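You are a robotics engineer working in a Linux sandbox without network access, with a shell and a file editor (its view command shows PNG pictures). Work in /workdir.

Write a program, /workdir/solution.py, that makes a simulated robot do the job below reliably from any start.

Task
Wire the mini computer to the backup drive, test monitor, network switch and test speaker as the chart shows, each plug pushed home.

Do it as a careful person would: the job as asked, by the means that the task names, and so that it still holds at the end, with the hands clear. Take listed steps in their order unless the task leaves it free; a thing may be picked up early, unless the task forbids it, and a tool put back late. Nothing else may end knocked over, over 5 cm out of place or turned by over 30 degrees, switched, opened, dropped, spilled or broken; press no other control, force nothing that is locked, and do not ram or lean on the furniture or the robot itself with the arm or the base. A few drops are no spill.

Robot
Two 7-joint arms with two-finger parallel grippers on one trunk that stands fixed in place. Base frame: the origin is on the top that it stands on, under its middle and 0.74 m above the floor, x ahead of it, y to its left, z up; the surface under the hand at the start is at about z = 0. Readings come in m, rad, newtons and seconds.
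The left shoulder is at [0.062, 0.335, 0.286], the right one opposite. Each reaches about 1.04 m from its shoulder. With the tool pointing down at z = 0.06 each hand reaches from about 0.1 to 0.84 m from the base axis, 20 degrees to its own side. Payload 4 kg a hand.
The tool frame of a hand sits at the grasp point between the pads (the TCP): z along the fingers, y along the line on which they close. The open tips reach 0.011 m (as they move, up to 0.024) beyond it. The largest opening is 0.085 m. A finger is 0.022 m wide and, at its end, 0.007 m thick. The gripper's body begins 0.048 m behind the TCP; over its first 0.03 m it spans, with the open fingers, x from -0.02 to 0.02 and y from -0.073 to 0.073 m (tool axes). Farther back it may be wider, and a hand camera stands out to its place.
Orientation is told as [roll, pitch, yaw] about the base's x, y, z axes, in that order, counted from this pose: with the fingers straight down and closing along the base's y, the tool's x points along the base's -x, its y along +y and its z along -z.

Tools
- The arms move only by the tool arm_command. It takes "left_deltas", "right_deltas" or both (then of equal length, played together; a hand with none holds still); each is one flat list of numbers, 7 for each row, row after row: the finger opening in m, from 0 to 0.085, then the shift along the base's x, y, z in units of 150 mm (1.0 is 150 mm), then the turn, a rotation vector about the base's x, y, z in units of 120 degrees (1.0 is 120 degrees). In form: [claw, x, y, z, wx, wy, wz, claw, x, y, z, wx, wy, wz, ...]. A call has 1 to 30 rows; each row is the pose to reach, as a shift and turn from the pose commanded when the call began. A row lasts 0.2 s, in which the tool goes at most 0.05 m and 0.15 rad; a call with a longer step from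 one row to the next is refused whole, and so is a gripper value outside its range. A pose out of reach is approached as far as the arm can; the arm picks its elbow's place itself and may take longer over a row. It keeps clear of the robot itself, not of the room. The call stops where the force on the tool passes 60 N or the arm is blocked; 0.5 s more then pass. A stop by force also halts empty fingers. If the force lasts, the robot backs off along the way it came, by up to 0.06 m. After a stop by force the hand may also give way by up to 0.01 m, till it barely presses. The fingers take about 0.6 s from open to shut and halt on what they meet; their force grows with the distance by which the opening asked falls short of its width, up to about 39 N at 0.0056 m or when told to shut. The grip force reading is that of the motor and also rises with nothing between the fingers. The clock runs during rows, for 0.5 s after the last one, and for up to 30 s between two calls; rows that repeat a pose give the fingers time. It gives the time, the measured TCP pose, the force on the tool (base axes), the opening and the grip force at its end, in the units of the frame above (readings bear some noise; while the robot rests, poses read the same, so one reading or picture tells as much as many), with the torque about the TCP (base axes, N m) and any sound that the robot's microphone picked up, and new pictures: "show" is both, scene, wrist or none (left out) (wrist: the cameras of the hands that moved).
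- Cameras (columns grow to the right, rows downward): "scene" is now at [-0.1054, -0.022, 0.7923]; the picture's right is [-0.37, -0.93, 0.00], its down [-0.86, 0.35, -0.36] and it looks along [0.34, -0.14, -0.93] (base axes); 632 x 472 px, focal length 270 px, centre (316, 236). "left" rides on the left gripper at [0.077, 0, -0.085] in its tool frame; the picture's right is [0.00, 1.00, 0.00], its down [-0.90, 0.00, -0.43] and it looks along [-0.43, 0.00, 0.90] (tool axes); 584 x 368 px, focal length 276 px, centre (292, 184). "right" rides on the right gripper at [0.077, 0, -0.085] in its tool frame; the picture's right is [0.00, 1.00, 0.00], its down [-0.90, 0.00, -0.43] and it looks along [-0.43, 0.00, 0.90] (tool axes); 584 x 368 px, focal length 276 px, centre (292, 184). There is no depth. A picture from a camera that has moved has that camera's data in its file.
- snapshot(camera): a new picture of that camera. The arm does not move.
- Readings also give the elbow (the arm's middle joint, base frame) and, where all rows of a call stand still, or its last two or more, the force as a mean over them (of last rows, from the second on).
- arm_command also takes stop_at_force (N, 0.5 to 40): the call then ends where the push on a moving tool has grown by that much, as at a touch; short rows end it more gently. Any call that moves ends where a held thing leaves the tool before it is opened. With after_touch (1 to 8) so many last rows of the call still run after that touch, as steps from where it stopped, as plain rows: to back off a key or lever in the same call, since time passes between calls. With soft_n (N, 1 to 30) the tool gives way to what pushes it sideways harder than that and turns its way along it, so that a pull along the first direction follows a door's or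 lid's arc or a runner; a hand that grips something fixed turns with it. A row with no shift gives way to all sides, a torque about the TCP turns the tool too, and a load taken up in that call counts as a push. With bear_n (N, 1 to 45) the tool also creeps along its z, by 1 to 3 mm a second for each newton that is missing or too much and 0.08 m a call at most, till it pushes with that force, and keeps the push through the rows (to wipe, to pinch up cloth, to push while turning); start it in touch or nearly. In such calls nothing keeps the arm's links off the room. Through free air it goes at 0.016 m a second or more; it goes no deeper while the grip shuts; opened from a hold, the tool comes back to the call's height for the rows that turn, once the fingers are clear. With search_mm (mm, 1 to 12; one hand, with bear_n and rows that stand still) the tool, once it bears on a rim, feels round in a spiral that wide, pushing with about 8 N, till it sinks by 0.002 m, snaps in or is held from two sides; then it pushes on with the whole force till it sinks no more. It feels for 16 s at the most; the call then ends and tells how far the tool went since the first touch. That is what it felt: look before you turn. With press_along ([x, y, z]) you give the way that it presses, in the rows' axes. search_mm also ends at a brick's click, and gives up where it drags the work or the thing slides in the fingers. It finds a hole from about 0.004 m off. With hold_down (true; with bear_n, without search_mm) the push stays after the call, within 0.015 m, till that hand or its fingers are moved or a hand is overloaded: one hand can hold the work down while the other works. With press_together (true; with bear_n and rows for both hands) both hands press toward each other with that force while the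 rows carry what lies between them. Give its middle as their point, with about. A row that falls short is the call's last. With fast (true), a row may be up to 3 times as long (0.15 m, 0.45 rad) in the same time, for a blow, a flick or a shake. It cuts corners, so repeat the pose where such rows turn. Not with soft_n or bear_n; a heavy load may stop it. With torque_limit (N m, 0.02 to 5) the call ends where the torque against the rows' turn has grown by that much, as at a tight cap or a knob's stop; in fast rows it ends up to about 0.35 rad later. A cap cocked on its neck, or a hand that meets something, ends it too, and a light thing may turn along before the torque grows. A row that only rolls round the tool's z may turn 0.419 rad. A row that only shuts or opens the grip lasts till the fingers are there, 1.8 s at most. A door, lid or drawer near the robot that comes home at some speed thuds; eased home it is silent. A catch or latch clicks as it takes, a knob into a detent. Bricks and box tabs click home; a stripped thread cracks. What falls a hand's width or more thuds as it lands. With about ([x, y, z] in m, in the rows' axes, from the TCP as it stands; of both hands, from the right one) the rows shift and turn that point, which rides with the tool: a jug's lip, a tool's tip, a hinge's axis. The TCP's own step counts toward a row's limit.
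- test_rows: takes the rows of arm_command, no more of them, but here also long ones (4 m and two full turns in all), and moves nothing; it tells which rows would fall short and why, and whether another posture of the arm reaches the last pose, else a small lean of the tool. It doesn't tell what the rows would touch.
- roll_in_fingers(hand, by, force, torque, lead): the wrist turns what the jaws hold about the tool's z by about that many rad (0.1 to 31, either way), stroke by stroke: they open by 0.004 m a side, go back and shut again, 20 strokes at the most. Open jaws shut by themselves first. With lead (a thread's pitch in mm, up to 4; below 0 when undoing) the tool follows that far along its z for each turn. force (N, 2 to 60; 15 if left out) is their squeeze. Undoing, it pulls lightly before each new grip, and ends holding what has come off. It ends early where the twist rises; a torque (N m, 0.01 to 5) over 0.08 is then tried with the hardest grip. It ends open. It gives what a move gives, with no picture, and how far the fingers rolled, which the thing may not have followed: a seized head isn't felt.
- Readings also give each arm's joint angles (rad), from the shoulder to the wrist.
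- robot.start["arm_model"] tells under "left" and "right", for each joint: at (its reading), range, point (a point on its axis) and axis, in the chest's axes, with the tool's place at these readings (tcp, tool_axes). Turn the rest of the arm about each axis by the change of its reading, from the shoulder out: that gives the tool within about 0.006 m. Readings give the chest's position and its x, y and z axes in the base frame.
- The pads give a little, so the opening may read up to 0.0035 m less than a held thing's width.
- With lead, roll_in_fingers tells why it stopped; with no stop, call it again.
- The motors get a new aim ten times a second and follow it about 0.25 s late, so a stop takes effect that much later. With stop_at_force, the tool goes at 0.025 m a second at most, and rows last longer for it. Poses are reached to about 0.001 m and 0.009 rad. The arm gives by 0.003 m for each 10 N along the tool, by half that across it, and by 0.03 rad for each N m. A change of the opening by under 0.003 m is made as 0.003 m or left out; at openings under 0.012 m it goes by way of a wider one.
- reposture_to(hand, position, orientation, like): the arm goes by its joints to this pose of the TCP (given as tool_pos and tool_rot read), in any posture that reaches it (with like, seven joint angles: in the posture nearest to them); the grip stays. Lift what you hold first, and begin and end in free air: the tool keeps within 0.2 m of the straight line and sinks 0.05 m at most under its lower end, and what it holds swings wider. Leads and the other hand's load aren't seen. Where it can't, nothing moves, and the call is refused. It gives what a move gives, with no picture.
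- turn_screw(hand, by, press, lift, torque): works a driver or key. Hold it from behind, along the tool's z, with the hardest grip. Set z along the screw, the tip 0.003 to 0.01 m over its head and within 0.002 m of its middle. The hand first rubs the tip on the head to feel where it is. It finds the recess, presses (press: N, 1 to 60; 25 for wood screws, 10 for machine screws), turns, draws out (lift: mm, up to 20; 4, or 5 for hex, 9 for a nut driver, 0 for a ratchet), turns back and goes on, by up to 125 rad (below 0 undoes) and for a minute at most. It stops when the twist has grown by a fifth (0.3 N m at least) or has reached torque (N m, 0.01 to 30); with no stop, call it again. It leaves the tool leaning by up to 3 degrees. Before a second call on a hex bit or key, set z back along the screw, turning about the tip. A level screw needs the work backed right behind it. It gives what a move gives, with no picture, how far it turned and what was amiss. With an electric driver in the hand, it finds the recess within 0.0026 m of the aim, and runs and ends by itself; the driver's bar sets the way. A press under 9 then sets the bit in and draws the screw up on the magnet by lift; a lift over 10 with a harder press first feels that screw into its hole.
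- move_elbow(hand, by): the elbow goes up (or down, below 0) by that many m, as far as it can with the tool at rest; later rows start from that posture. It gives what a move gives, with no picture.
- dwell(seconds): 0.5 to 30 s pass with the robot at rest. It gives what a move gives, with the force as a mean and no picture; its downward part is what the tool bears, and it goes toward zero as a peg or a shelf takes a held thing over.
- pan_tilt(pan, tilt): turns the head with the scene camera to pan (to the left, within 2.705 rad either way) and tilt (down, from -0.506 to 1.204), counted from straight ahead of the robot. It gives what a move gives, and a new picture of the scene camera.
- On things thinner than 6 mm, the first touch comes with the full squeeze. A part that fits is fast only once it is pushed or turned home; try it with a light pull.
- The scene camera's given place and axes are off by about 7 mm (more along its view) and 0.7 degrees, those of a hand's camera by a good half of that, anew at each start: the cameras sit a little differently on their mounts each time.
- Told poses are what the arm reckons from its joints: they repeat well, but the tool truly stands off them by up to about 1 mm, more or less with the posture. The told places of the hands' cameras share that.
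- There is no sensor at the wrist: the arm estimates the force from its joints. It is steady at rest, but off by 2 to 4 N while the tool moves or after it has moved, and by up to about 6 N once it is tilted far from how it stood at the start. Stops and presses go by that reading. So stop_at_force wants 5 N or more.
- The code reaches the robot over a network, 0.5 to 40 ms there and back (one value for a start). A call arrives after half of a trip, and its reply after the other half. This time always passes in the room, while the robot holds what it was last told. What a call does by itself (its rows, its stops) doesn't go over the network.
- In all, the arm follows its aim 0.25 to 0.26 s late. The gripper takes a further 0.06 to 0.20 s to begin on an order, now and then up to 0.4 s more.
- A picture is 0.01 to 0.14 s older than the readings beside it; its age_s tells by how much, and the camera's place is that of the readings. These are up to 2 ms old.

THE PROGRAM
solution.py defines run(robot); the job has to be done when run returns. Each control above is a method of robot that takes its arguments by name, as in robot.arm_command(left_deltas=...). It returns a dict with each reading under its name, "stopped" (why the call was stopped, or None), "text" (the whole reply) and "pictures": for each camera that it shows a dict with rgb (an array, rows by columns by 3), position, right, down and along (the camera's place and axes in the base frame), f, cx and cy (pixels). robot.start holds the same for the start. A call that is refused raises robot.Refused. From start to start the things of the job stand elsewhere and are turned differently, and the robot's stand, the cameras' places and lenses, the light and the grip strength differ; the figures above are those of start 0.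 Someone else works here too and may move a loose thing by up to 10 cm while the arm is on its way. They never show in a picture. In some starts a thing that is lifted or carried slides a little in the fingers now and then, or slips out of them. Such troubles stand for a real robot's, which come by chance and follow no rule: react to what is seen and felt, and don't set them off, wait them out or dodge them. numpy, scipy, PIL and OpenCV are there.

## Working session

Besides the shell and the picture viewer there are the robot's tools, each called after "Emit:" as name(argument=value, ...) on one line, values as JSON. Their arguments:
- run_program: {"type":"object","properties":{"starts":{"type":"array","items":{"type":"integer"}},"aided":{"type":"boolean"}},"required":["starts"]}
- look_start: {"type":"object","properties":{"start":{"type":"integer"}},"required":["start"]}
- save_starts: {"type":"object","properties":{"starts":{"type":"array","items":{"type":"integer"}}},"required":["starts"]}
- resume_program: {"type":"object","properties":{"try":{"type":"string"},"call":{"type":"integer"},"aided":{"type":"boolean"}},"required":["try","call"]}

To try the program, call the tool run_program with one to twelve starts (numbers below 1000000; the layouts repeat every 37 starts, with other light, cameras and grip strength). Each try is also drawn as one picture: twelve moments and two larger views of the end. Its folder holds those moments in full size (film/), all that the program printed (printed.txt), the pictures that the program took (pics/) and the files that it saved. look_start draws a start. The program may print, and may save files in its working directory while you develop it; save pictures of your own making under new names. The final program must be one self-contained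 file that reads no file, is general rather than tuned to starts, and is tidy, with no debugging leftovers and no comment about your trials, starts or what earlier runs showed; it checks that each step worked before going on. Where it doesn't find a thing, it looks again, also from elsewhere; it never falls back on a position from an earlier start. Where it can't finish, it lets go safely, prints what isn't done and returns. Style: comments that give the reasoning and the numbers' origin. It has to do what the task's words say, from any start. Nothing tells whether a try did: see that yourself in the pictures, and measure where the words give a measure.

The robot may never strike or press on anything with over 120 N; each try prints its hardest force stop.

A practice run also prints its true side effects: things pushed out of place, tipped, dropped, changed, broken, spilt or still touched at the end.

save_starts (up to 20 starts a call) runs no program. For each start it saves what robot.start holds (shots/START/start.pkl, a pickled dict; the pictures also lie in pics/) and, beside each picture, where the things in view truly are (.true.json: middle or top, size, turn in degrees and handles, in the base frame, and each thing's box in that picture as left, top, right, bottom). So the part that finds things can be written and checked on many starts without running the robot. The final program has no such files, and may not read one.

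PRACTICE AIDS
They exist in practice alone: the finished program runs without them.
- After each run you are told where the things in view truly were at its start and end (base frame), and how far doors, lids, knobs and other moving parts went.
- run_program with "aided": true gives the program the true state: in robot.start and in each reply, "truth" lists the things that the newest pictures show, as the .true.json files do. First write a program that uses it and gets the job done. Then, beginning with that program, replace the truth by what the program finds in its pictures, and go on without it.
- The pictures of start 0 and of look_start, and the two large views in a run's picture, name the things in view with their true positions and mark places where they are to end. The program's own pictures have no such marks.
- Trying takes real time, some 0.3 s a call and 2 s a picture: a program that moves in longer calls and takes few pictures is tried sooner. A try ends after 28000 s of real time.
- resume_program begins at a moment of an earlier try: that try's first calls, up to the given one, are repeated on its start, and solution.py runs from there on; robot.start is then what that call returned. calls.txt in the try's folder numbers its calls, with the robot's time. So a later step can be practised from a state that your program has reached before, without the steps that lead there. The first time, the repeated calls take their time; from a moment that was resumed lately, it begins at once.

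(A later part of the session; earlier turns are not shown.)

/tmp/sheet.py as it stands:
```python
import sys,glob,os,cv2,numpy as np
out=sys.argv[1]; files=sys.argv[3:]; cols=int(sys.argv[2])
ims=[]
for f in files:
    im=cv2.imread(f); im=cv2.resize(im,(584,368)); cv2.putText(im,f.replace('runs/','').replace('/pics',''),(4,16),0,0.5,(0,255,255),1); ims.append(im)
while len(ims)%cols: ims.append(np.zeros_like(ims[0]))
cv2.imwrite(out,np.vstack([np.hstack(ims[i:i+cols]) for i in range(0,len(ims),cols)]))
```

Emit:
resume_program(try="028_start1115", call=623)

```text
start 1115: the program ran to its end; ended at 1285 s after 7 calls; force stops 0; side effects: ts audio lead is still touched; picture: runs/029_start1115/film.png
truly, at the start (base frame, m): white usb lead middle [0.235, 0.15, 0.004]; white plug middle [0.272, 0.066, 0.006], turned -116.0 degrees; white plug middle [0.327, 0.175, 0.006], turned -114.0 degrees; red video lead middle [0.238, 0.198, 0.004]; red plug middle [0.354, 0.048, 0.006], turned -87.0 degrees; red plug middle [0.336, 0.36, 0.006], turned -86.0 degrees; yellow network lead middle [0.249, -0.121, 0.004]; yellow plug middle [0.331, -0.054, 0.007], turned -95.0 degrees; yellow plug middle [0.319, -0.193, 0.007], turned -95.0 degrees; green audio lead middle [0.182, -0.234, 0.003]; green plug middle [0.26, -0.048, 0.006], turned -79.0 degrees; green plug middle [0.324, -0.378, 0.006], turned -79.0 degrees; backup drive middle [0.458, 0.181, 0.055], turned -90.0 degrees; test speaker middle [0.449, -0.354, 0.075], turned -83.0 degrees; network switch middle [0.45, -0.204, 0.031], turned -89.0 degrees; mini computer middle [0.458, -0.001, 0.032], turned -90.0 degrees
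truly, at the end (base frame, m): white usb lead middle [0.317, 0.123, 0.028]; white plug middle [0.388, 0.061, 0.036], turned -92.0 degrees; white plug middle [0.388, 0.182, 0.036], turned -90.0 degrees; red video lead middle [0.299, 0.17, 0.023]; red plug middle [0.388, 0.021, 0.036], turned -90.0 degrees; red plug middle [0.388, 0.335, 0.036], turned -90.0 degrees; yellow network lead middle [0.314, -0.154, 0.026]; yellow plug middle [0.39, -0.089, 0.036], turned -92.0 degrees; yellow plug middle [0.39, -0.221, 0.036], turned -90.0 degrees; green audio lead middle [0.326, -0.156, 0.068]; green plug middle [0.39, -0.02, 0.038], turned -90.0 degrees; green plug middle [0.391, -0.345, 0.036], turned -91.0 degrees; mini computer middle [0.459, -0.001, 0.032], turned -90.0 degrees; backup drive middle [0.459, 0.182, 0.055], turned -90.0 degrees; network switch middle [0.459, -0.205, 0.031], turned -90.0 degrees; wiring chart middle [0.657, -0.003, 0.133], turned -92.0 degrees
```

```bash
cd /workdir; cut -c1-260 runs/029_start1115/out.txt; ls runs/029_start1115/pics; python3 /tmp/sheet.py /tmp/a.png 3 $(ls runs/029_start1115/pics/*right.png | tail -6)
```

```text
#1 arm r t1278 (373.2 20.7 74.7 | y0.1 l4.7 r0.1) F [ 1.3 -2.3 -1.9] o29.6 q [ 0.7  0.7 -0.3  1.8  0.4  0.7  1.9] ey-0.17 
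Z 0.02 True [ 2.   0.3 -1.7]
#2 arm r t1280 (371.3 20.0 84.8 | y-0.1 l4.4 r0.3) F [ 0.1 -3.  -1.7] o29.6 q [ 0.6  0.7 -0.3  1.8  0.4  0.7  1.9] ey-0.18 PIC stopped in row 2 (right hand): the force on the tool changed by as much as was asked; the commanded pose now lies on the row's line, 
Z 0.04 False [ 0.8 -0.4 -1.5]
#3 arm r t1280 (371.2 19.9 84.6 | y0.0 l4.4 r0.2) F [-0.1 -3.2 -1.5] o29.6 q [ 0.7  0.7 -0.3  1.8  0.4  0.7  1.9] ey-0.18 PIC
#4 snapshot taken
REST [ 0.6 -0.6 -1.3]
#5 arm r t1282 (371.3 20.3 66.1 | y0.1 l4.5 r0.1) F [-0.9 -0.5  1.3] o29.6 q [ 0.7  0.7 -0.3  1.8  0.4  0.7  1.9] ey-0.17 
DOWN [-0.2  2.1  1.5]
#6 arm r t1283 (370.2 21.5 64.3 | y0.0 l4.5 r0.4) F [ 1.   0.3 -2.6] o84.8 q [ 0.7  0.7 -0.3  1.8  0.4  0.7  1.9] ey-0.17 PIC
OPEN [ 1.7  2.9 -2.4]
#7 arm r t1285 (366.5 21.7 84.9 | y-0.3 l4.0 r1.2) F [ 0.8 -0.4 -2.4] o84.4 q [ 0.6  0.6 -0.4  1.8  0.4  0.7  1.9] ey-0.18 PIC stopped in row 1 (right hand): the force on the tool changed by as much as was asked; the commanded pose now lies on the row's line, 
UP False [ 1.5  2.2 -2.2]
cpu 0
681_right.json
681_right.png
682_right.json
682_right.png
684_scene.json
684_scene.png
686_right.json
686_right.png
687_right.json
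687_right.png
```

View /tmp/a.png

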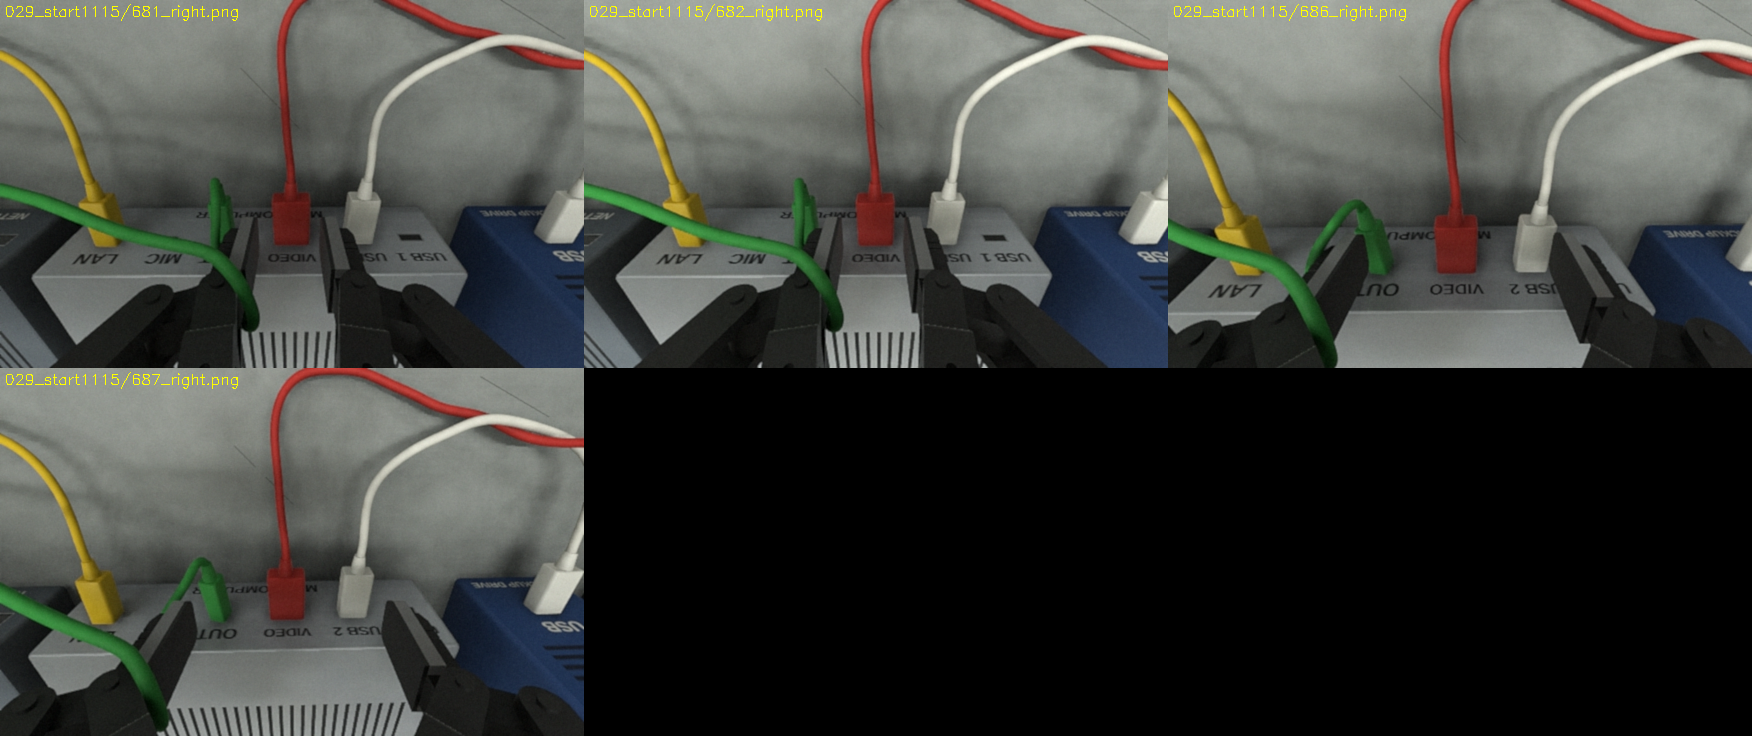

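```bash
cd /workdir && ls && wc -l src/*.py
```

```text
aims.pkl
ba1.py
ba2.py
ba3.py
base.py
build.py
dev.py
dims.py
ed.py
exp_a.py
exp_b.py
exp_c.py
exp_cable.py
exp_common.py
exp_hook.py
exp_stop.py
exp_survey.py
exp_wedge.py
faces.py
fing.py
fing2.py
fing3.py
fingers.pkl
harness.py
helds.pkl
kin.py
lg.sh
m.py
m0.pkl
mk.sh
noise.py
off.py
out.txt
pics
probes.py
runs
shots
sm.sh
solution.py
solution_025.py
solution_028.py
src
src_012
src_016
src_017
src_020
src_022
src_024
src_026
src_028
start0
t1.py
t10.py
t11.py
t12.py
t13.py
t14.py
t15.py
t16.py
t17.py
t18.py
t19.py
t2.py
t20.py
t21.py
t22.py
t23.py
t24.py
t25.py
t26.py
t27.py
t28.py
t29.py
t3.py
t30.py
t4.py
t5.py
t6.py
t7.py
t8.py
t9.py
util.py
v
  104 src/10_geometry.py
  155 src/20_arm.py
   43 src/30_facts.py
  117 src/40_camera.py
  156 src/45_print.py
  148 src/50_plugs.py
  137 src/60_bench.py
   73 src/70_grip.py
  149 src/80_find.py
  230 src/82_plan.py
  324 src/84_work.py
 1636 total
```

```bash
cd /workdir && cat src/82*.py
```

```text
# ------------------------------------------------------------------ planning
class Loop:
    """The U that a lead makes between two poses of its plugs, seen from above."""

    def __init__(self, colour, near, far):
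        back = pose(-LEADS[colour].depth)
        self.corners = np.array([near, near @ back, far @ back, far])[:, :2, 3]
        self.cable = np.concatenate([np.linspace(a, b, 30) for a, b in itertools.pairwise(self.corners)])
        self.hangs = on_socket(near)

    def hinders(self, plug):
        """How much it is in the way to another plug, from 0 to 1."""
        points = place(plug, box((0.005, -BODY / 2, -BODY - 0.005), [0], [0]))[:, :2]
        gaps = spatial.distance.cdist(points, self.cable).min(1)
        if self.hangs:      # then it also traps what lies within it
            gaps[beyond_outline(self.corners, points) < 0] /= 2
        return np.interp(gaps.min(), [0.018, 0.036], [1, 0])     # the open fingers reach 0.027 to each side


def cables_by(plug, covered, reach=0.016):
    """How many cables' worth of covered points lie this close to a body's axis: they may pass under it and tilt it.

    The plug's metal tip is left out, as it passes for white.
    """
    x, y, _ = place(inv(plug), covered).T
    return np.sum((x > -BODY - 0.006) & (x < -0.003) & (np.abs(y) < reach)) / 60


def footprint(colour, plug):
    """Points 3 mm apart on the top of a plug, with its tip."""
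    lead = LEADS[colour]
    across = np.linspace(-lead.width / 2, lead.width / 2, 6)
    return place(plug, box(np.arange(-BODY, lead.tip, 0.003), across, [lead.height / 2]))


class Planner(Lookout):
    """Chooses the next plug, and the hand, the grips and the way for it."""

    def __init__(self, robot):
        super().__init__(robot)
        self.failed = collections.defaultdict(list)     # for each end, the plans that came to nothing
        self.left_at = collections.defaultdict(list)    # and the spots where its plug was left for the next try
        self.known = {}         # what has been worked out for the plan in the making

    def other_end(self, end):
        return next(other for other in self.ends if other.colour == end.colour and other != end)

    def where(self, end):
        """The pose of an end's plug; its socket stands in for one that has been lost from sight."""
        if end in self.seated or len(self.loose[end.colour]) < self.missing(end.colour):
            return self.socket(end)
        return self.plug_for(end)

    def lead_with(self, end, plug):
        """An end's lead as it would lie with its plug there."""
        return Loop(end.colour, plug, self.where(self.other_end(end)))

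    def in_way(self, end):
        """The ends of other leads whose loose plugs would come under this end's cable or leave
        the fingers no room, or whose cable lies across its plug; the nearest comes first."""
        if end in self.seated:
            return []
        plug, loop = self.where(end), self.lead_with(end, self.socket(end))
        narrow = Grip(None, end.colour, 0, 0.02, 0.001, 0.0035)
        others = [other for other in self.ends if other.colour != end.colour and other not in self.seated]
        return sorted((other for other in others if loop.hinders(self.where(other)) > 0.4
                       or narrow.crowding(plug, footprint(other.colour, self.where(other))) > 0
                       or cables_by(plug, self.covered([other.colour]), 0.003) > 0.25),
                      key=lambda other: distance(self.where(other), plug))

    def next_end(self, waiting):
        """The leads are finished in their order. But while something is in the way of the
        next end, later leads go into the computer, which clears the crowded table before it."""
        early = [end for end in waiting if end.device == "computer" and self.other_end(end) in waiting]
        return next((end for end in waiting[:1] + early if not self.in_way(end)), waiting[0])

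    def around(self, colour, plug):
        """The covered table points round a loose plug, without those of the plug itself and its root."""
        own = self.covered([colour])
        aside = np.abs(place(inv(plug), own)[:, 1]) > LEADS[colour].width / 2 + 0.002
        plugs = [footprint(kind, other) for kind in LEADS for other in self.loose[kind] if other is not plug]
        points = np.concatenate([own[aside], self.covered(set(LEADS) - {colour}), *plugs])
        return points[np.linalg.norm(points - plug[:3, 3], axis=1) < 0.09]

    def fits(self, grip, plug):
        """Whether a hand can stand at a plug's pose at all: a quick test before whole ways are tried."""
        key = grip.hand, grip.lean, grip.back, plug.tobytes()
            self.known[key] = self.can_stand(grip.hand, plug @ grip.tool, LEADS[grip.colour].width)

    def way_cost(self, legs):
        for leg in legs:
            aloft = through([frame for frame in leg.way if frame[2, 3] == CARRY_HEIGHT], 0.01)
            if aloft and self.in_solid([place(frame, [LEADS[leg.grip.colour].tip, 0, 0]) for frame in aloft], 0.005):
                return np.inf
        return self.cost(legs[0].grip.hand, tool_stops(legs), legs[0].grip.opening)

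    def best_leg(self, end, hand, start, targets, covered=np.empty((0, 3)), onward=(), by_cable=False):
        """The cheapest leg to one of the (penalty, target), with its cost and that of the legs that follow."""
        options = []
        for penalty, grip in grips(hand, end.colour, start, targets[0][1], by_cable):
            if not self.fits(grip, start):
                continue
            # What has failed counts against a grip, so that the next try differs.
            penalty += 4 * grip.crowding(start, covered) + sum(
                (legs[0].grip.back == grip.back) + 0.5 * (legs[0].grip.gap == grip.gap)
                + 0.5 * (legs[0].grip.lean == grip.lean) for legs in self.failed[end] if not on_socket(targets[0][1]))
            options += [(penalty + extra + 10 * detour, Leg(grip, start, target, detour))
                        for extra, target in targets for detour in (0, 0.04) if self.fits(grip, target)]
        costs = {}

        def cost(leg):
            key = leg.grip.lean, leg.grip.back, id(leg.target), leg.detour    # the rest hardly changes the reach
            if key not in costs:
                costs[key] = self.way_cost([leg, *onward])
            return costs[key]

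        return cheapest(options, cost)

    def spots(self, end, plug):
        """Places to set a plug down on that do not stretch its lead, with a penalty for each."""
        colour, socket = end.colour, self.socket(end)
        anchor = self.socket(self.other_end(end))
        # A lead is about 0.1 m longer than its sockets are apart; half of that may be used.
        span, tied = distance(anchor, socket), self.other_end(end) in self.seated
        cables = self.covered(set(LEADS) - {colour})
        plugs = [other for kind in LEADS for other in self.loose[kind] if other is not plug]
        for x, y, yaw in itertools.product(np.arange(-0.2, -0.049, 0.025), np.arange(-0.18, 0.181, 0.02),
                                           (0, -30, 30, -60, 60)):
            spot = pose(*socket[:2, 3] + [x, y], LEADS[colour].height / 2, yaw=yaw)
            stretch = tied * (distance(spot @ pose(-BODY), anchor @ pose(-BODY)) - span)
            if (self.on_table(spot) and stretch < 0.05
                    and not self.in_solid(place(spot, [[0.015, 0, 0], [-BODY, 0, 0]]), 0.012)):
                # Other plugs may yet be dragged by some centimetres.
                near = sum(np.interp(distance(spot, other), [0.03, 0.045, 0.08], [5, 1, 0]) for other in plugs)
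                tried = sum(distance(spot, legs[0].target) < 0.03 for legs in self.failed[end])
                spring = 40 * max(-stretch - 0.015, 0) + (yaw / 60) ** 2 * (1 + tied)    # a bent lead pushes back
                yield (5 * (distance(spot, plug) + distance(spot, socket)) + spring
                       + 3 * cables_by(spot, cables) + 2 * near + 2 * tried), spot

    def shift(self, end, plug):
        """The cost and the leg that leave a plug clear of the other leads, now and as they are plugged in."""
        others = [other for other in self.ends if other.colour != end.colour]
        loops = [self.lead_with(other, self.socket(other)) for other in others if other.device == "computer"]
        loops += [Loop(other.colour, self.socket(other), self.socket(self.other_end(other)))
                  for other in others if other.device == "computer"]
        victims = [self.where(other) for other in others if other not in self.seated]
        spots = []
        for penalty, spot in self.spots(end, plug):
            own = self.lead_with(end, spot)
            trouble = sum(loop.hinders(spot) for loop in loops) + sum(map(own.hinders, victims))
            trouble += sum(distance(spot, old) < 0.02 for old in [plug, *self.left_at[end]])    # no use there
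            spots.append((penalty + 4 * trouble, spot))
        spots, covered = sorted(spots, key=first)[:12], self.around(end.colour, plug)
        best = min((self.best_leg(end, hand, plug, spots, covered) for hand in self.hands if spots),
                   key=first, default=(np.inf, None))
        return best if best[0] < np.inf or on_socket(plug) else min(self.tows(end, plug), key=first, default=best)

    def tows(self, end, plug):
        """The (cost, leg) that draw a plug back from the devices by its cable, where no hand gets at its body.

        The cable is followed from the plug in steps of 12 mm, and held as if the plug were right ahead.
        """
        points, frame = self.covered([end.colour]), plug @ pose(-BODY - 0.012)
        for step in range(12):
            x, y, _ = place(inv(frame), points).T
            onward = (np.abs(np.hypot(x, y) - 0.012) < 0.003) & (x < -0.007)
            if not onward.any():
                return
            x, y = x[onward].mean(), y[onward].mean()
            frame = frame @ pose(x, y, yaw=np.degrees(np.arctan2(-y, -x)))
            start = frame @ pose(yaw=180 * (frame[0, 0] < 0)) @ pose(ON_CABLE)
            for hand in self.hands:
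                yield self.best_leg(end, hand, start, [(0.3 * step, pose(-0.06) @ start)],
                                    self.around(end.colour, start), by_cable=True)

    def staged(self, end, plug, spot, sockets, covered):
        """The (cost, legs) that set a plug down at a spot and grip it anew, or leave it there for the other hand."""
        # Once let go, a plug springs back from a turn, and some way from a shift too. So leaving it
        # helps only a body's length from where it lies, and from where it has been left in vain.
        may_stay = abs(heading(inv(plug) @ spot)) < 25 and all(
            distance(spot, old) > BODY for old in [plug, *self.left_at[end]])
        for hand, other in itertools.permutations(self.hands):
            onward_cost, onward = self.best_leg(end, hand, spot, sockets)
            if onward is None:
                continue
            cost, leg = self.best_leg(end, hand, plug, [(0, spot)], covered, [onward])
            sprung = pose(y=-0.03 * MIRROR[hand.side]) @ spot
            if leg is not None:
                yield 1 + cost + onward_cost / 2, [leg, onward]
            elif may_stay and self.best_leg(end, hand, sprung, sockets)[1]:
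                cost, leg = self.best_leg(end, other, plug, [(0, spot)], covered)
                yield 3 + cost + onward_cost, [leg]

    def plan(self, end, plug):
        """The legs that take a plug to its socket, or at least to a better place.

        One leg does where the plug lies flat and an arm can push it home in the grip that it picks it up with.
        """
        self.known.clear()
        # The audio plug is round, so the hand may lean sideways about it.
        rolls = (0, -15, 15, -30, 30, 40) if end.colour == "green" else (0,)
        sockets = [((roll / 20) ** 2, self.socket(end) @ pose(roll=roll)) for roll in rolls]
        if on_socket(plug):
            ways = [self.best_leg(end, hand, socket @ inv(self.socket(end)) @ plug, [(penalty, socket)])
                    for hand in self.hands for penalty, socket in sockets]
            return best_of([(cost, [leg]) for cost, leg in ways])
        covered = self.around(end.colour, plug)
        doubt = 2 * len(self.failed[end]) + 3 * cables_by(plug, self.covered(set(LEADS) - {end.colour}))
        ways = [self.best_leg(end, hand, plug, sockets, covered) for hand in self.hands]
        plans = [(cost + doubt, [leg]) for cost, leg in ways]
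        for penalty, spot in sorted(self.spots(end, plug), key=first)[:200]:
            if penalty + 2 > min(map(first, plans)) or len(plans) > 14:
                break
            plans += [(penalty + cost, legs) for cost, legs in self.staged(end, plug, spot, sockets, covered)]
        if min(map(first, plans)) > 9:      # cables hang over its body, or the fingers have no room there
            cost, leg = self.shift(end, plug)
            plans.append((cost + 5, [leg]))
        return best_of(plans)


def best_of(plans):
    """The legs of the cheapest of these (cost, legs)."""
    cost, legs = min(plans, key=first)
    if cost == np.inf:
        raise Setback("no arm can take the plug there")
    return legs
```

```bash
cd /workdir && cat src/84*.py
```

```text
# ------------------------------------------------------------------ the work
FIRM_PUSH = 50          # N: a plug takes 45 at most, and a call is stopped at 60
FLUSH = 0.0008          # by this much a plug that is home may seem to stand out
LATCHED = 0.0018        # one that has not passed its catch stands out by 3 mm or more
# Aims at a socket, left and up: its mouth forgives 1.3 mm sideways, 1.2 mm too low and 3 mm too high.
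AIMS = [(0, 0.0007), (0.0018, 0.0007), (-0.0018, 0.0007), (0, 0.0035), (0, -0.002)]


class Wiring(Planner):
    """Takes the plugs to their sockets."""

    def __init__(self, robot):
        super().__init__(robot)
        self.backed = {}        # the poses in which devices stood against the rail
        self.tipped = collections.Counter()     # how often each end's plug has seemed pitched in the fingers
        self.pushed = collections.Counter()     # how often it has been gripped anew in its socket

    def shove(self, name, sideways):
        """Pushes a device's front with shut fingers, going that far to the left for each step ahead.

        Tells whether it met the rail. Does nothing where no hand has room.
        """
        middle = pose(*self.devices[name][:2, 3], 0.02)     # below the sockets, above the loose leads
        options = []
        for hand, lean, roll in itertools.product(self.hands, (15, 22, 29), (0, -15, 15, -30, 30)):
            tool = pose(lean=lean, roll=roll) @ DOWN @ pose(0.011, 0, -FINGERTIP)
            stops = [middle @ pose(x, x * sideways, z) @ tool
                     for x, z in ((-0.02, 0.08), (-0.02, 0), (-0.007, 0), (0.06, 0))]
            options.append((((lean - 15) / 30) ** 2 + (roll / 20) ** 2, (hand, stops[:3], 0, stops[3:])))
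        _, best = cheapest(options, lambda option: self.cost(*option))
        if best is None:
            return True
        hand, stops, _, far = best
        self.bring(hand, stops + far, 0)
        hand.go(*stops[1:], stop_at_force=TOUCH)
        at_rail = not hand.move(*far, step=0.004, stop_at_force=40)    # the computer slides at about 30 N
        self.devices[name] = pose(*place(hand.at, [-0.011, 0, FINGERTIP])[:2])
        hand.move(pose(-0.02) @ hand.at)
        self.survey(name)
        return at_rail

    def back_up(self, name):
        """Sets a device flat against the rail behind it, which then takes the push of its plugs.

        One that touches with a corner would swing round under a plug and jam it. Its front
        has to go sideways by its depth times the skew, in the 24 mm that build up the push.
        """
        if any(end.device == name for end in self.seated) or (
                name in self.backed and distance(self.backed[name], self.devices[name]) < 0.002):
            return
        at_rail = False
        for _ in range(4):
            skew = np.radians(heading(self.devices[name]))
            if at_rail and abs(skew) < 0.025:
                break
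            at_rail = self.shove(name, at_rail * 0.12 * skew / 0.024)
        self.backed[name] = self.devices[name]

    def grasp(self, grip, plug):
        """Lowers the open fingers round a plug and shuts them; gives its pose in the tool frame."""
        hand = grip.hand
        hand.go(plug @ grip.tool, step=0.01, rest=1, stop_at_force=TOUCH)
        hand.move(opening=0, rest=4)
        if abs(hand.opening - (LEADS[grip.colour].width if grip.back < BODY else CABLE)) > 0.0015:
            if not on_socket(plug):     # let go a little higher, a plug on its side is rolled back by its cable
                hand.move(pose(z=0.015) @ hand.told, stop_at_force=TOUCH)
            raise Setback("the fingers did not shut on the plug alone")
        # Shutting, the pads bring the plug into line; lengthwise, in height and in pitch it stays put.
        offset = grip.tool @ inv(hand.at) @ plug
        return inv(grip.tool) @ pose(offset[0, 3], 0, offset[2, 3], lean=pitch(offset))

    def pick(self, legs):
        """Takes hold of the plug at the start of its legs, after a last look from just above."""
        grip, plug = legs[0].grip, legs[0].start
        view = self.bring(grip.hand, tool_stops(legs), grip.opening)
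        if not on_socket(plug) and grip.back < BODY:    # from over its cable, the fingers hide it
            self.hide_devices(view)
            share = colour_maps(view)[grip.colour]
            plug, match = max((fit_lying(view, share, grip.colour, plug @ pose(x)) for x in (0, -0.004, 0.004)),
                              key=lambda fit: fit[1])
            if match < 0.42 or distance(plug, legs[0].start) > 0.012:
                raise Setback("the plug is no longer where it was")
        grip.hand.go(pose(z=0.03) @ plug @ grip.tool, stop_at_force=TOUCH)
        return self.grasp(grip, plug)

    def carry(self, leg, held):
        """Takes a held plug to just before its socket, or down on to the table."""
        hand = leg.grip.hand
        way = [frame @ inv(held) for frame in leg._replace(start=hand.at @ held).way[1:]]
        hand.go(*way[:-1], step=0.02, rest=2, look=on_socket(leg.target), stop_at_force=TOUCH)
        for _ in range(2):      # an error of the force reading may end so soft a move early
            if not on_socket(leg.target) and hand.at[2, 3] > way[-1][2, 3] + 0.006:
                hand.move(pose(z=0.0005) @ way[-1], step=0.01, stop_at_force=8)

    def regrip(self, end, old, new, spot):
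        """Changes the grip on a plug that has been set down, which lets it settle.

        Its stiff cable would turn it away, so the pads stay within 2 mm of it. A plug that has
        tipped before may be held askew by its cable even on the table: the hand then follows its pitch.
        """
        hand, colour = new.hand, new.colour
        hand.move(opening=LEADS[colour].width + 0.004, rest=3)
        halfway = new._replace(lean=(old.lean + new.lean) / 2, back=(old.back + new.back) / 2, clearance=0.003)
        hand.go(spot @ halfway.tool, spot @ new.tool, step=0.005, rest=2, look=True, stop_at_force=TOUCH)
        shift, lean = slide_in_fingers(View(hand), colour, inv(hand.at) @ spot)
        rests_on = pose(-BODY * (lean > 0), 0, -LEADS[colour].height / 2)
        return self.grasp(new, spot @ pose(shift) @ pitched(rests_on, lean if self.tipped[end] else 0))

    def press(self, hand, held, socket, tip, aim):
        """Pushes a plug straight in till it snaps home or sticks; gives its tip's depth and which it was."""
        goal = np.array([max(-tip - 0.002, (inv(socket) @ hand.at @ held)[0, 3]), *aim, 0, 0, 0])
        hand.go(socket @ nudge(goal) @ inv(held), rest=1)
        unloaded = hand.force
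        while True:
            # The arm gives by 0.6 mm a newton, so each step adds little more than 3 N.
            goal[0] += 0.002
            moved = hand.move(socket @ nudge(goal) @ inv(held))
            plug = inv(socket) @ hand.at @ held
            depth, force = tip + plug[0, 3], (hand.force - unloaded) @ socket[:3, :3]
            if "snap" in hand.reply["text"]:    # the catch takes up to 4 mm before the plug bottoms
                hand.move(socket @ pose(0.003) @ nudge(goal) @ inv(held))
                return tip, "home"
            # Held up at the front it has missed; the first 2.5 mm of the socket take up to 20 N.
            limit = np.interp(depth, [0.0003, 0.0015, 0.003], [18, 30, FIRM_PUSH])
            if not moved or -force[0] > limit or depth > tip + 0.04:
                return depth, "stuck"
            # A plug that goes in stays within 2 mm of the aim; one that is askew is levered farther.
            if np.linalg.norm(plug[1:3, 3] - aim) > 0.004:
                return depth, "wedged"
            # Under load the hand sinks, drifts and tilts, which would jam the plug. So half of the
            # side force is given way to, at 2.3 N a millimetre, and most of the tilt is taken back.
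            goal[1:3] += 0.5 * force[1:] / 2300
            goal[3:] -= 0.7 * turn_between(np.eye(4), plug)

    def aim(self, end, leg, held):
        """From just before a socket, measures it and the held plug afresh; gives both poses."""
        hand, lead, name = leg.grip.hand, LEADS[end.colour], end.device
        view = View(hand)
        shift, droop = slide_in_fingers(view, end.colour, held)
        held = held @ pose(shift)
        if not 0.013 < leg.grip.back + (leg.grip.tool @ held)[0, 3] < 0.029:
            raise Setback("the plug has slid in the fingers")     # they would meet the device, or barely hold
        # A socket straightens a plug by 5 degrees; one that is 10 off wedges. First it gets a fresh
        # grip, then the hand makes up for the pitch, and then, as the light may mislead, it does not.
        if abs(droop) > 6:
            self.tipped[end] += 1
            level = held @ pitched(PIVOT, droop)
            tool = leg.target @ inv(level)
            if self.tipped[end] % 3 == 2 and self.can_stand(hand, tool, lead.width):
                held = level
            elif self.tipped[end] % 3:
                raise Setback("the plug has tipped in the fingers")
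        view = self.without_leads(view)
        view.hide(place(hand.at @ held, box((-BODY - 0.06, lead.tip), (-lead.width / 2, lead.width / 2),
                                            (-lead.height / 2, lead.height / 2))))
        for side in (1, -1):    # far to the side, the camera's small errors shift the print by millimetres
            view.hide(place(self.socket(end), box([0], (side * 0.045, side * 0.25), (-0.04, 0.04))))
        frame, match, _ = search_front(view, name, self.devices[name], 0.004, 0.004, 0,
                                       left=DEVICES[name].sockets[end.label].left, trust=0.03)
        if match < 0.4:
            raise Setback("the socket is no longer where it was")
        return frame @ inv(self.devices[name]) @ leg.target, held

    def insert(self, end, leg, held):
        """Feels for the socket's mouth and pushes the plug in; tells whether it snapped home."""
        hand, tip = leg.grip.hand, LEADS[end.colour].tip
        socket, held = self.aim(end, leg, held)
        for aim in AIMS:
            depth, outcome = self.press(hand, held, socket, tip, aim)
            if outcome == "wedged" and self.pull(hand, held):
                raise Setback("the plug went in askew")
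            if depth > 0.0035:      # pulling at it now would drag a light device along
                return outcome == "home"
            hand.move(hand.at)
            hand.move(socket @ pose(-tip - APPROACH) @ inv(held), step=0.004, rest=1)
        raise Setback("the plug did not find its way in")

    def pull(self, hand, held):
        """Draws a wedged plug out and tells whether it came; a light device that follows is pushed back."""
        hand.move(hand.at, rest=2)
        start, unloaded = hand.told, hand.force
        back = start @ held @ pose(-0.03) @ inv(held)      # the arm gives by half of that before it pulls with 25 N
        if hand.move(back, step=0.003, rest=3) and np.linalg.norm(hand.force - unloaded) < 8:
            return True
        hand.move(start, step=0.003)
        return False

    def follow(self, end, legs):
        """Takes a plug along its legs; tells whether it snapped home.

        After a setback it is laid back on the table rather than dropped.
        """
        hand, held = legs[0].grip.hand, self.pick(legs)
        if on_socket(legs[0].start):
            if on_socket(legs[0].target):
                return self.press(hand, held, legs[0].target, LEADS[end.colour].tip, (0, 0))[1] == "home"
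            if not self.pull(hand, held):
                raise Setback("the plug does not come out")
            self.seated.discard(end)
        elif self.tipped[end] and len(legs) == 1 and on_socket(legs[0].target):
            held = self.regrip(end, legs[0].grip, legs[0].grip, hand.at @ held)
        for before, leg in zip([None, *legs], legs):
            if before:
                held = self.regrip(end, before.grip, leg.grip, leg.start)
            try:
                self.carry(leg, held)
                if on_socket(leg.target):
                    return self.insert(end, leg, held)
            except Setback:
                if hand.opening > 0.001 and not on_socket(leg.start):
                    self.carry(leg._replace(target=leg.start), held)
                raise
        return False

    def take(self, end, plug, legs):
        """Follows a plan, lets go and notes where the plug now is; tells whether it snapped home."""
        hand, colour = legs[0].grip.hand, end.colour
        try:
            snapped = self.follow(end, legs)
        except Setback:
            self.failed[end].append(legs)
            raise
        finally:
            if hand.told_opening == 0:
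                hand.move(hand.at, rest=2)      # opened under load, the hand would spring against the device
                hand.move(opening=max(LEADS[colour].width, hand.opening) + 0.008, rest=3)
        self.loose[colour] = [frame for frame in self.loose[colour] if frame is not plug]
        if on_socket(legs[-1].target):
            self.seated.add(end)
        else:
            self.loose[colour].append(legs[-1].target)
        return snapped

    def set_aside(self, end, plug):
        """Lays an end's plug down out of the way of the other leads."""
        self.known.clear()
        cost, leg = self.shift(end, plug)
        self.take(end, plug, best_of([(cost, [leg])]))

    def make_room(self, end):
        self.set_aside(end, self.locate(end))

    def connect(self, end):
        """One try at an end.

        A plug that stuck half way is gripped anew, in line with its socket, and pushed on.
        If that has not helped either, it is wedged and has to come out.
        """
        gap = self.gap(self.survey(end.device), end)
        if gap < np.inf:
            self.seated.add(end)
            self.pushed[end] += 1
            plug = self.socket(end) @ pose(-gap)
            if self.pushed[end] % 2 == 0 and gap > 0.005:
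                return self.set_aside(end, plug)
        else:
            self.seated.discard(end)
            self.attempt(self.back_up, end.device)
            plug = self.locate(end)
        legs = self.plan(end, plug)
        snapped = self.take(end, plug, legs)
        if end not in self.seated:
            self.left_at[end].append(legs[-1].target)
        elif snapped or self.looks_home(self.survey(end.device), end):
            self.home.add(end)

    def looks_home(self, view, end):
        """A plug that seems to stand out a little has the benefit of the doubt once it has been pushed again."""
        return self.gap(view, end) < (LATCHED if self.pushed[end] else FLUSH)

    def check(self, name):
        """Looks whether a device's plugs are still home: a tug at a cable may have drawn one back."""
        view = self.survey(name)
        self.home -= {end for end in self.home if end.device == name and not self.looks_home(view, end)}

    def attempt(self, step, *arguments):
        """Tells whether a step went through."""
        try:
            step(*arguments)
        except (Setback, self.robot.Refused) as trouble:
            print("Setback:", trouble)
            return False
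        return True

    def prepare(self):
        steps = [(self.calibrate, hand) for hand in self.hands[::-1]]
        steps += [(self.find_devices, list(DEVICES)), (self.read_chart,)]
        return all(any(self.attempt(*step) for _ in range(2)) for step in steps)

    def wire(self):
        """Works in rounds: an end that gives trouble waits till the other leads are out of its way."""
        self.attempt(self.survey, "computer")
        self.attempt(self.back_up, "computer")
        self.attempt(self.sweep, LEADS)
        tries, shifts = collections.Counter(), collections.Counter()
        for allowed in (3, 6, 9):
            while waiting := [end for end in self.ends if end not in self.home and tries[end] < allowed]:
                if sum(end.device == "computer" and end not in self.seated for end in self.ends) > 1:
                    for left in (-0.12, 0.12):      # moving one plug drags others about
                        self.attempt(self.scan, pose(-0.1, left) @ pose(*self.devices["computer"][:2, 3]))
                end = self.next_end(waiting)
                if obstacles := [other for other in self.in_way(end) if shifts[other] < 3]:
                    shifts[obstacles[0]] += 1
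                    self.attempt(self.make_room, obstacles[0])
                else:
                    tries[end] += 1
                    self.attempt(self.connect, end)
            for name in DEVICES:
                self.attempt(self.check, name)
            if len(self.home) == len(self.ends):
                return


def run(robot):
    job = Wiring(robot)
    if job.prepare():
        job.wire()
    for hand in job.hands:
        job.attempt(job.park, hand)
    undone = [f"{end.device} {end.label}" for end in job.ends if end not in job.home]
    if undone or not job.ends:
        print("Not done:", ", ".join(undone) or "no lead is plugged in")
    else:
        print("All plugs are home.")
```

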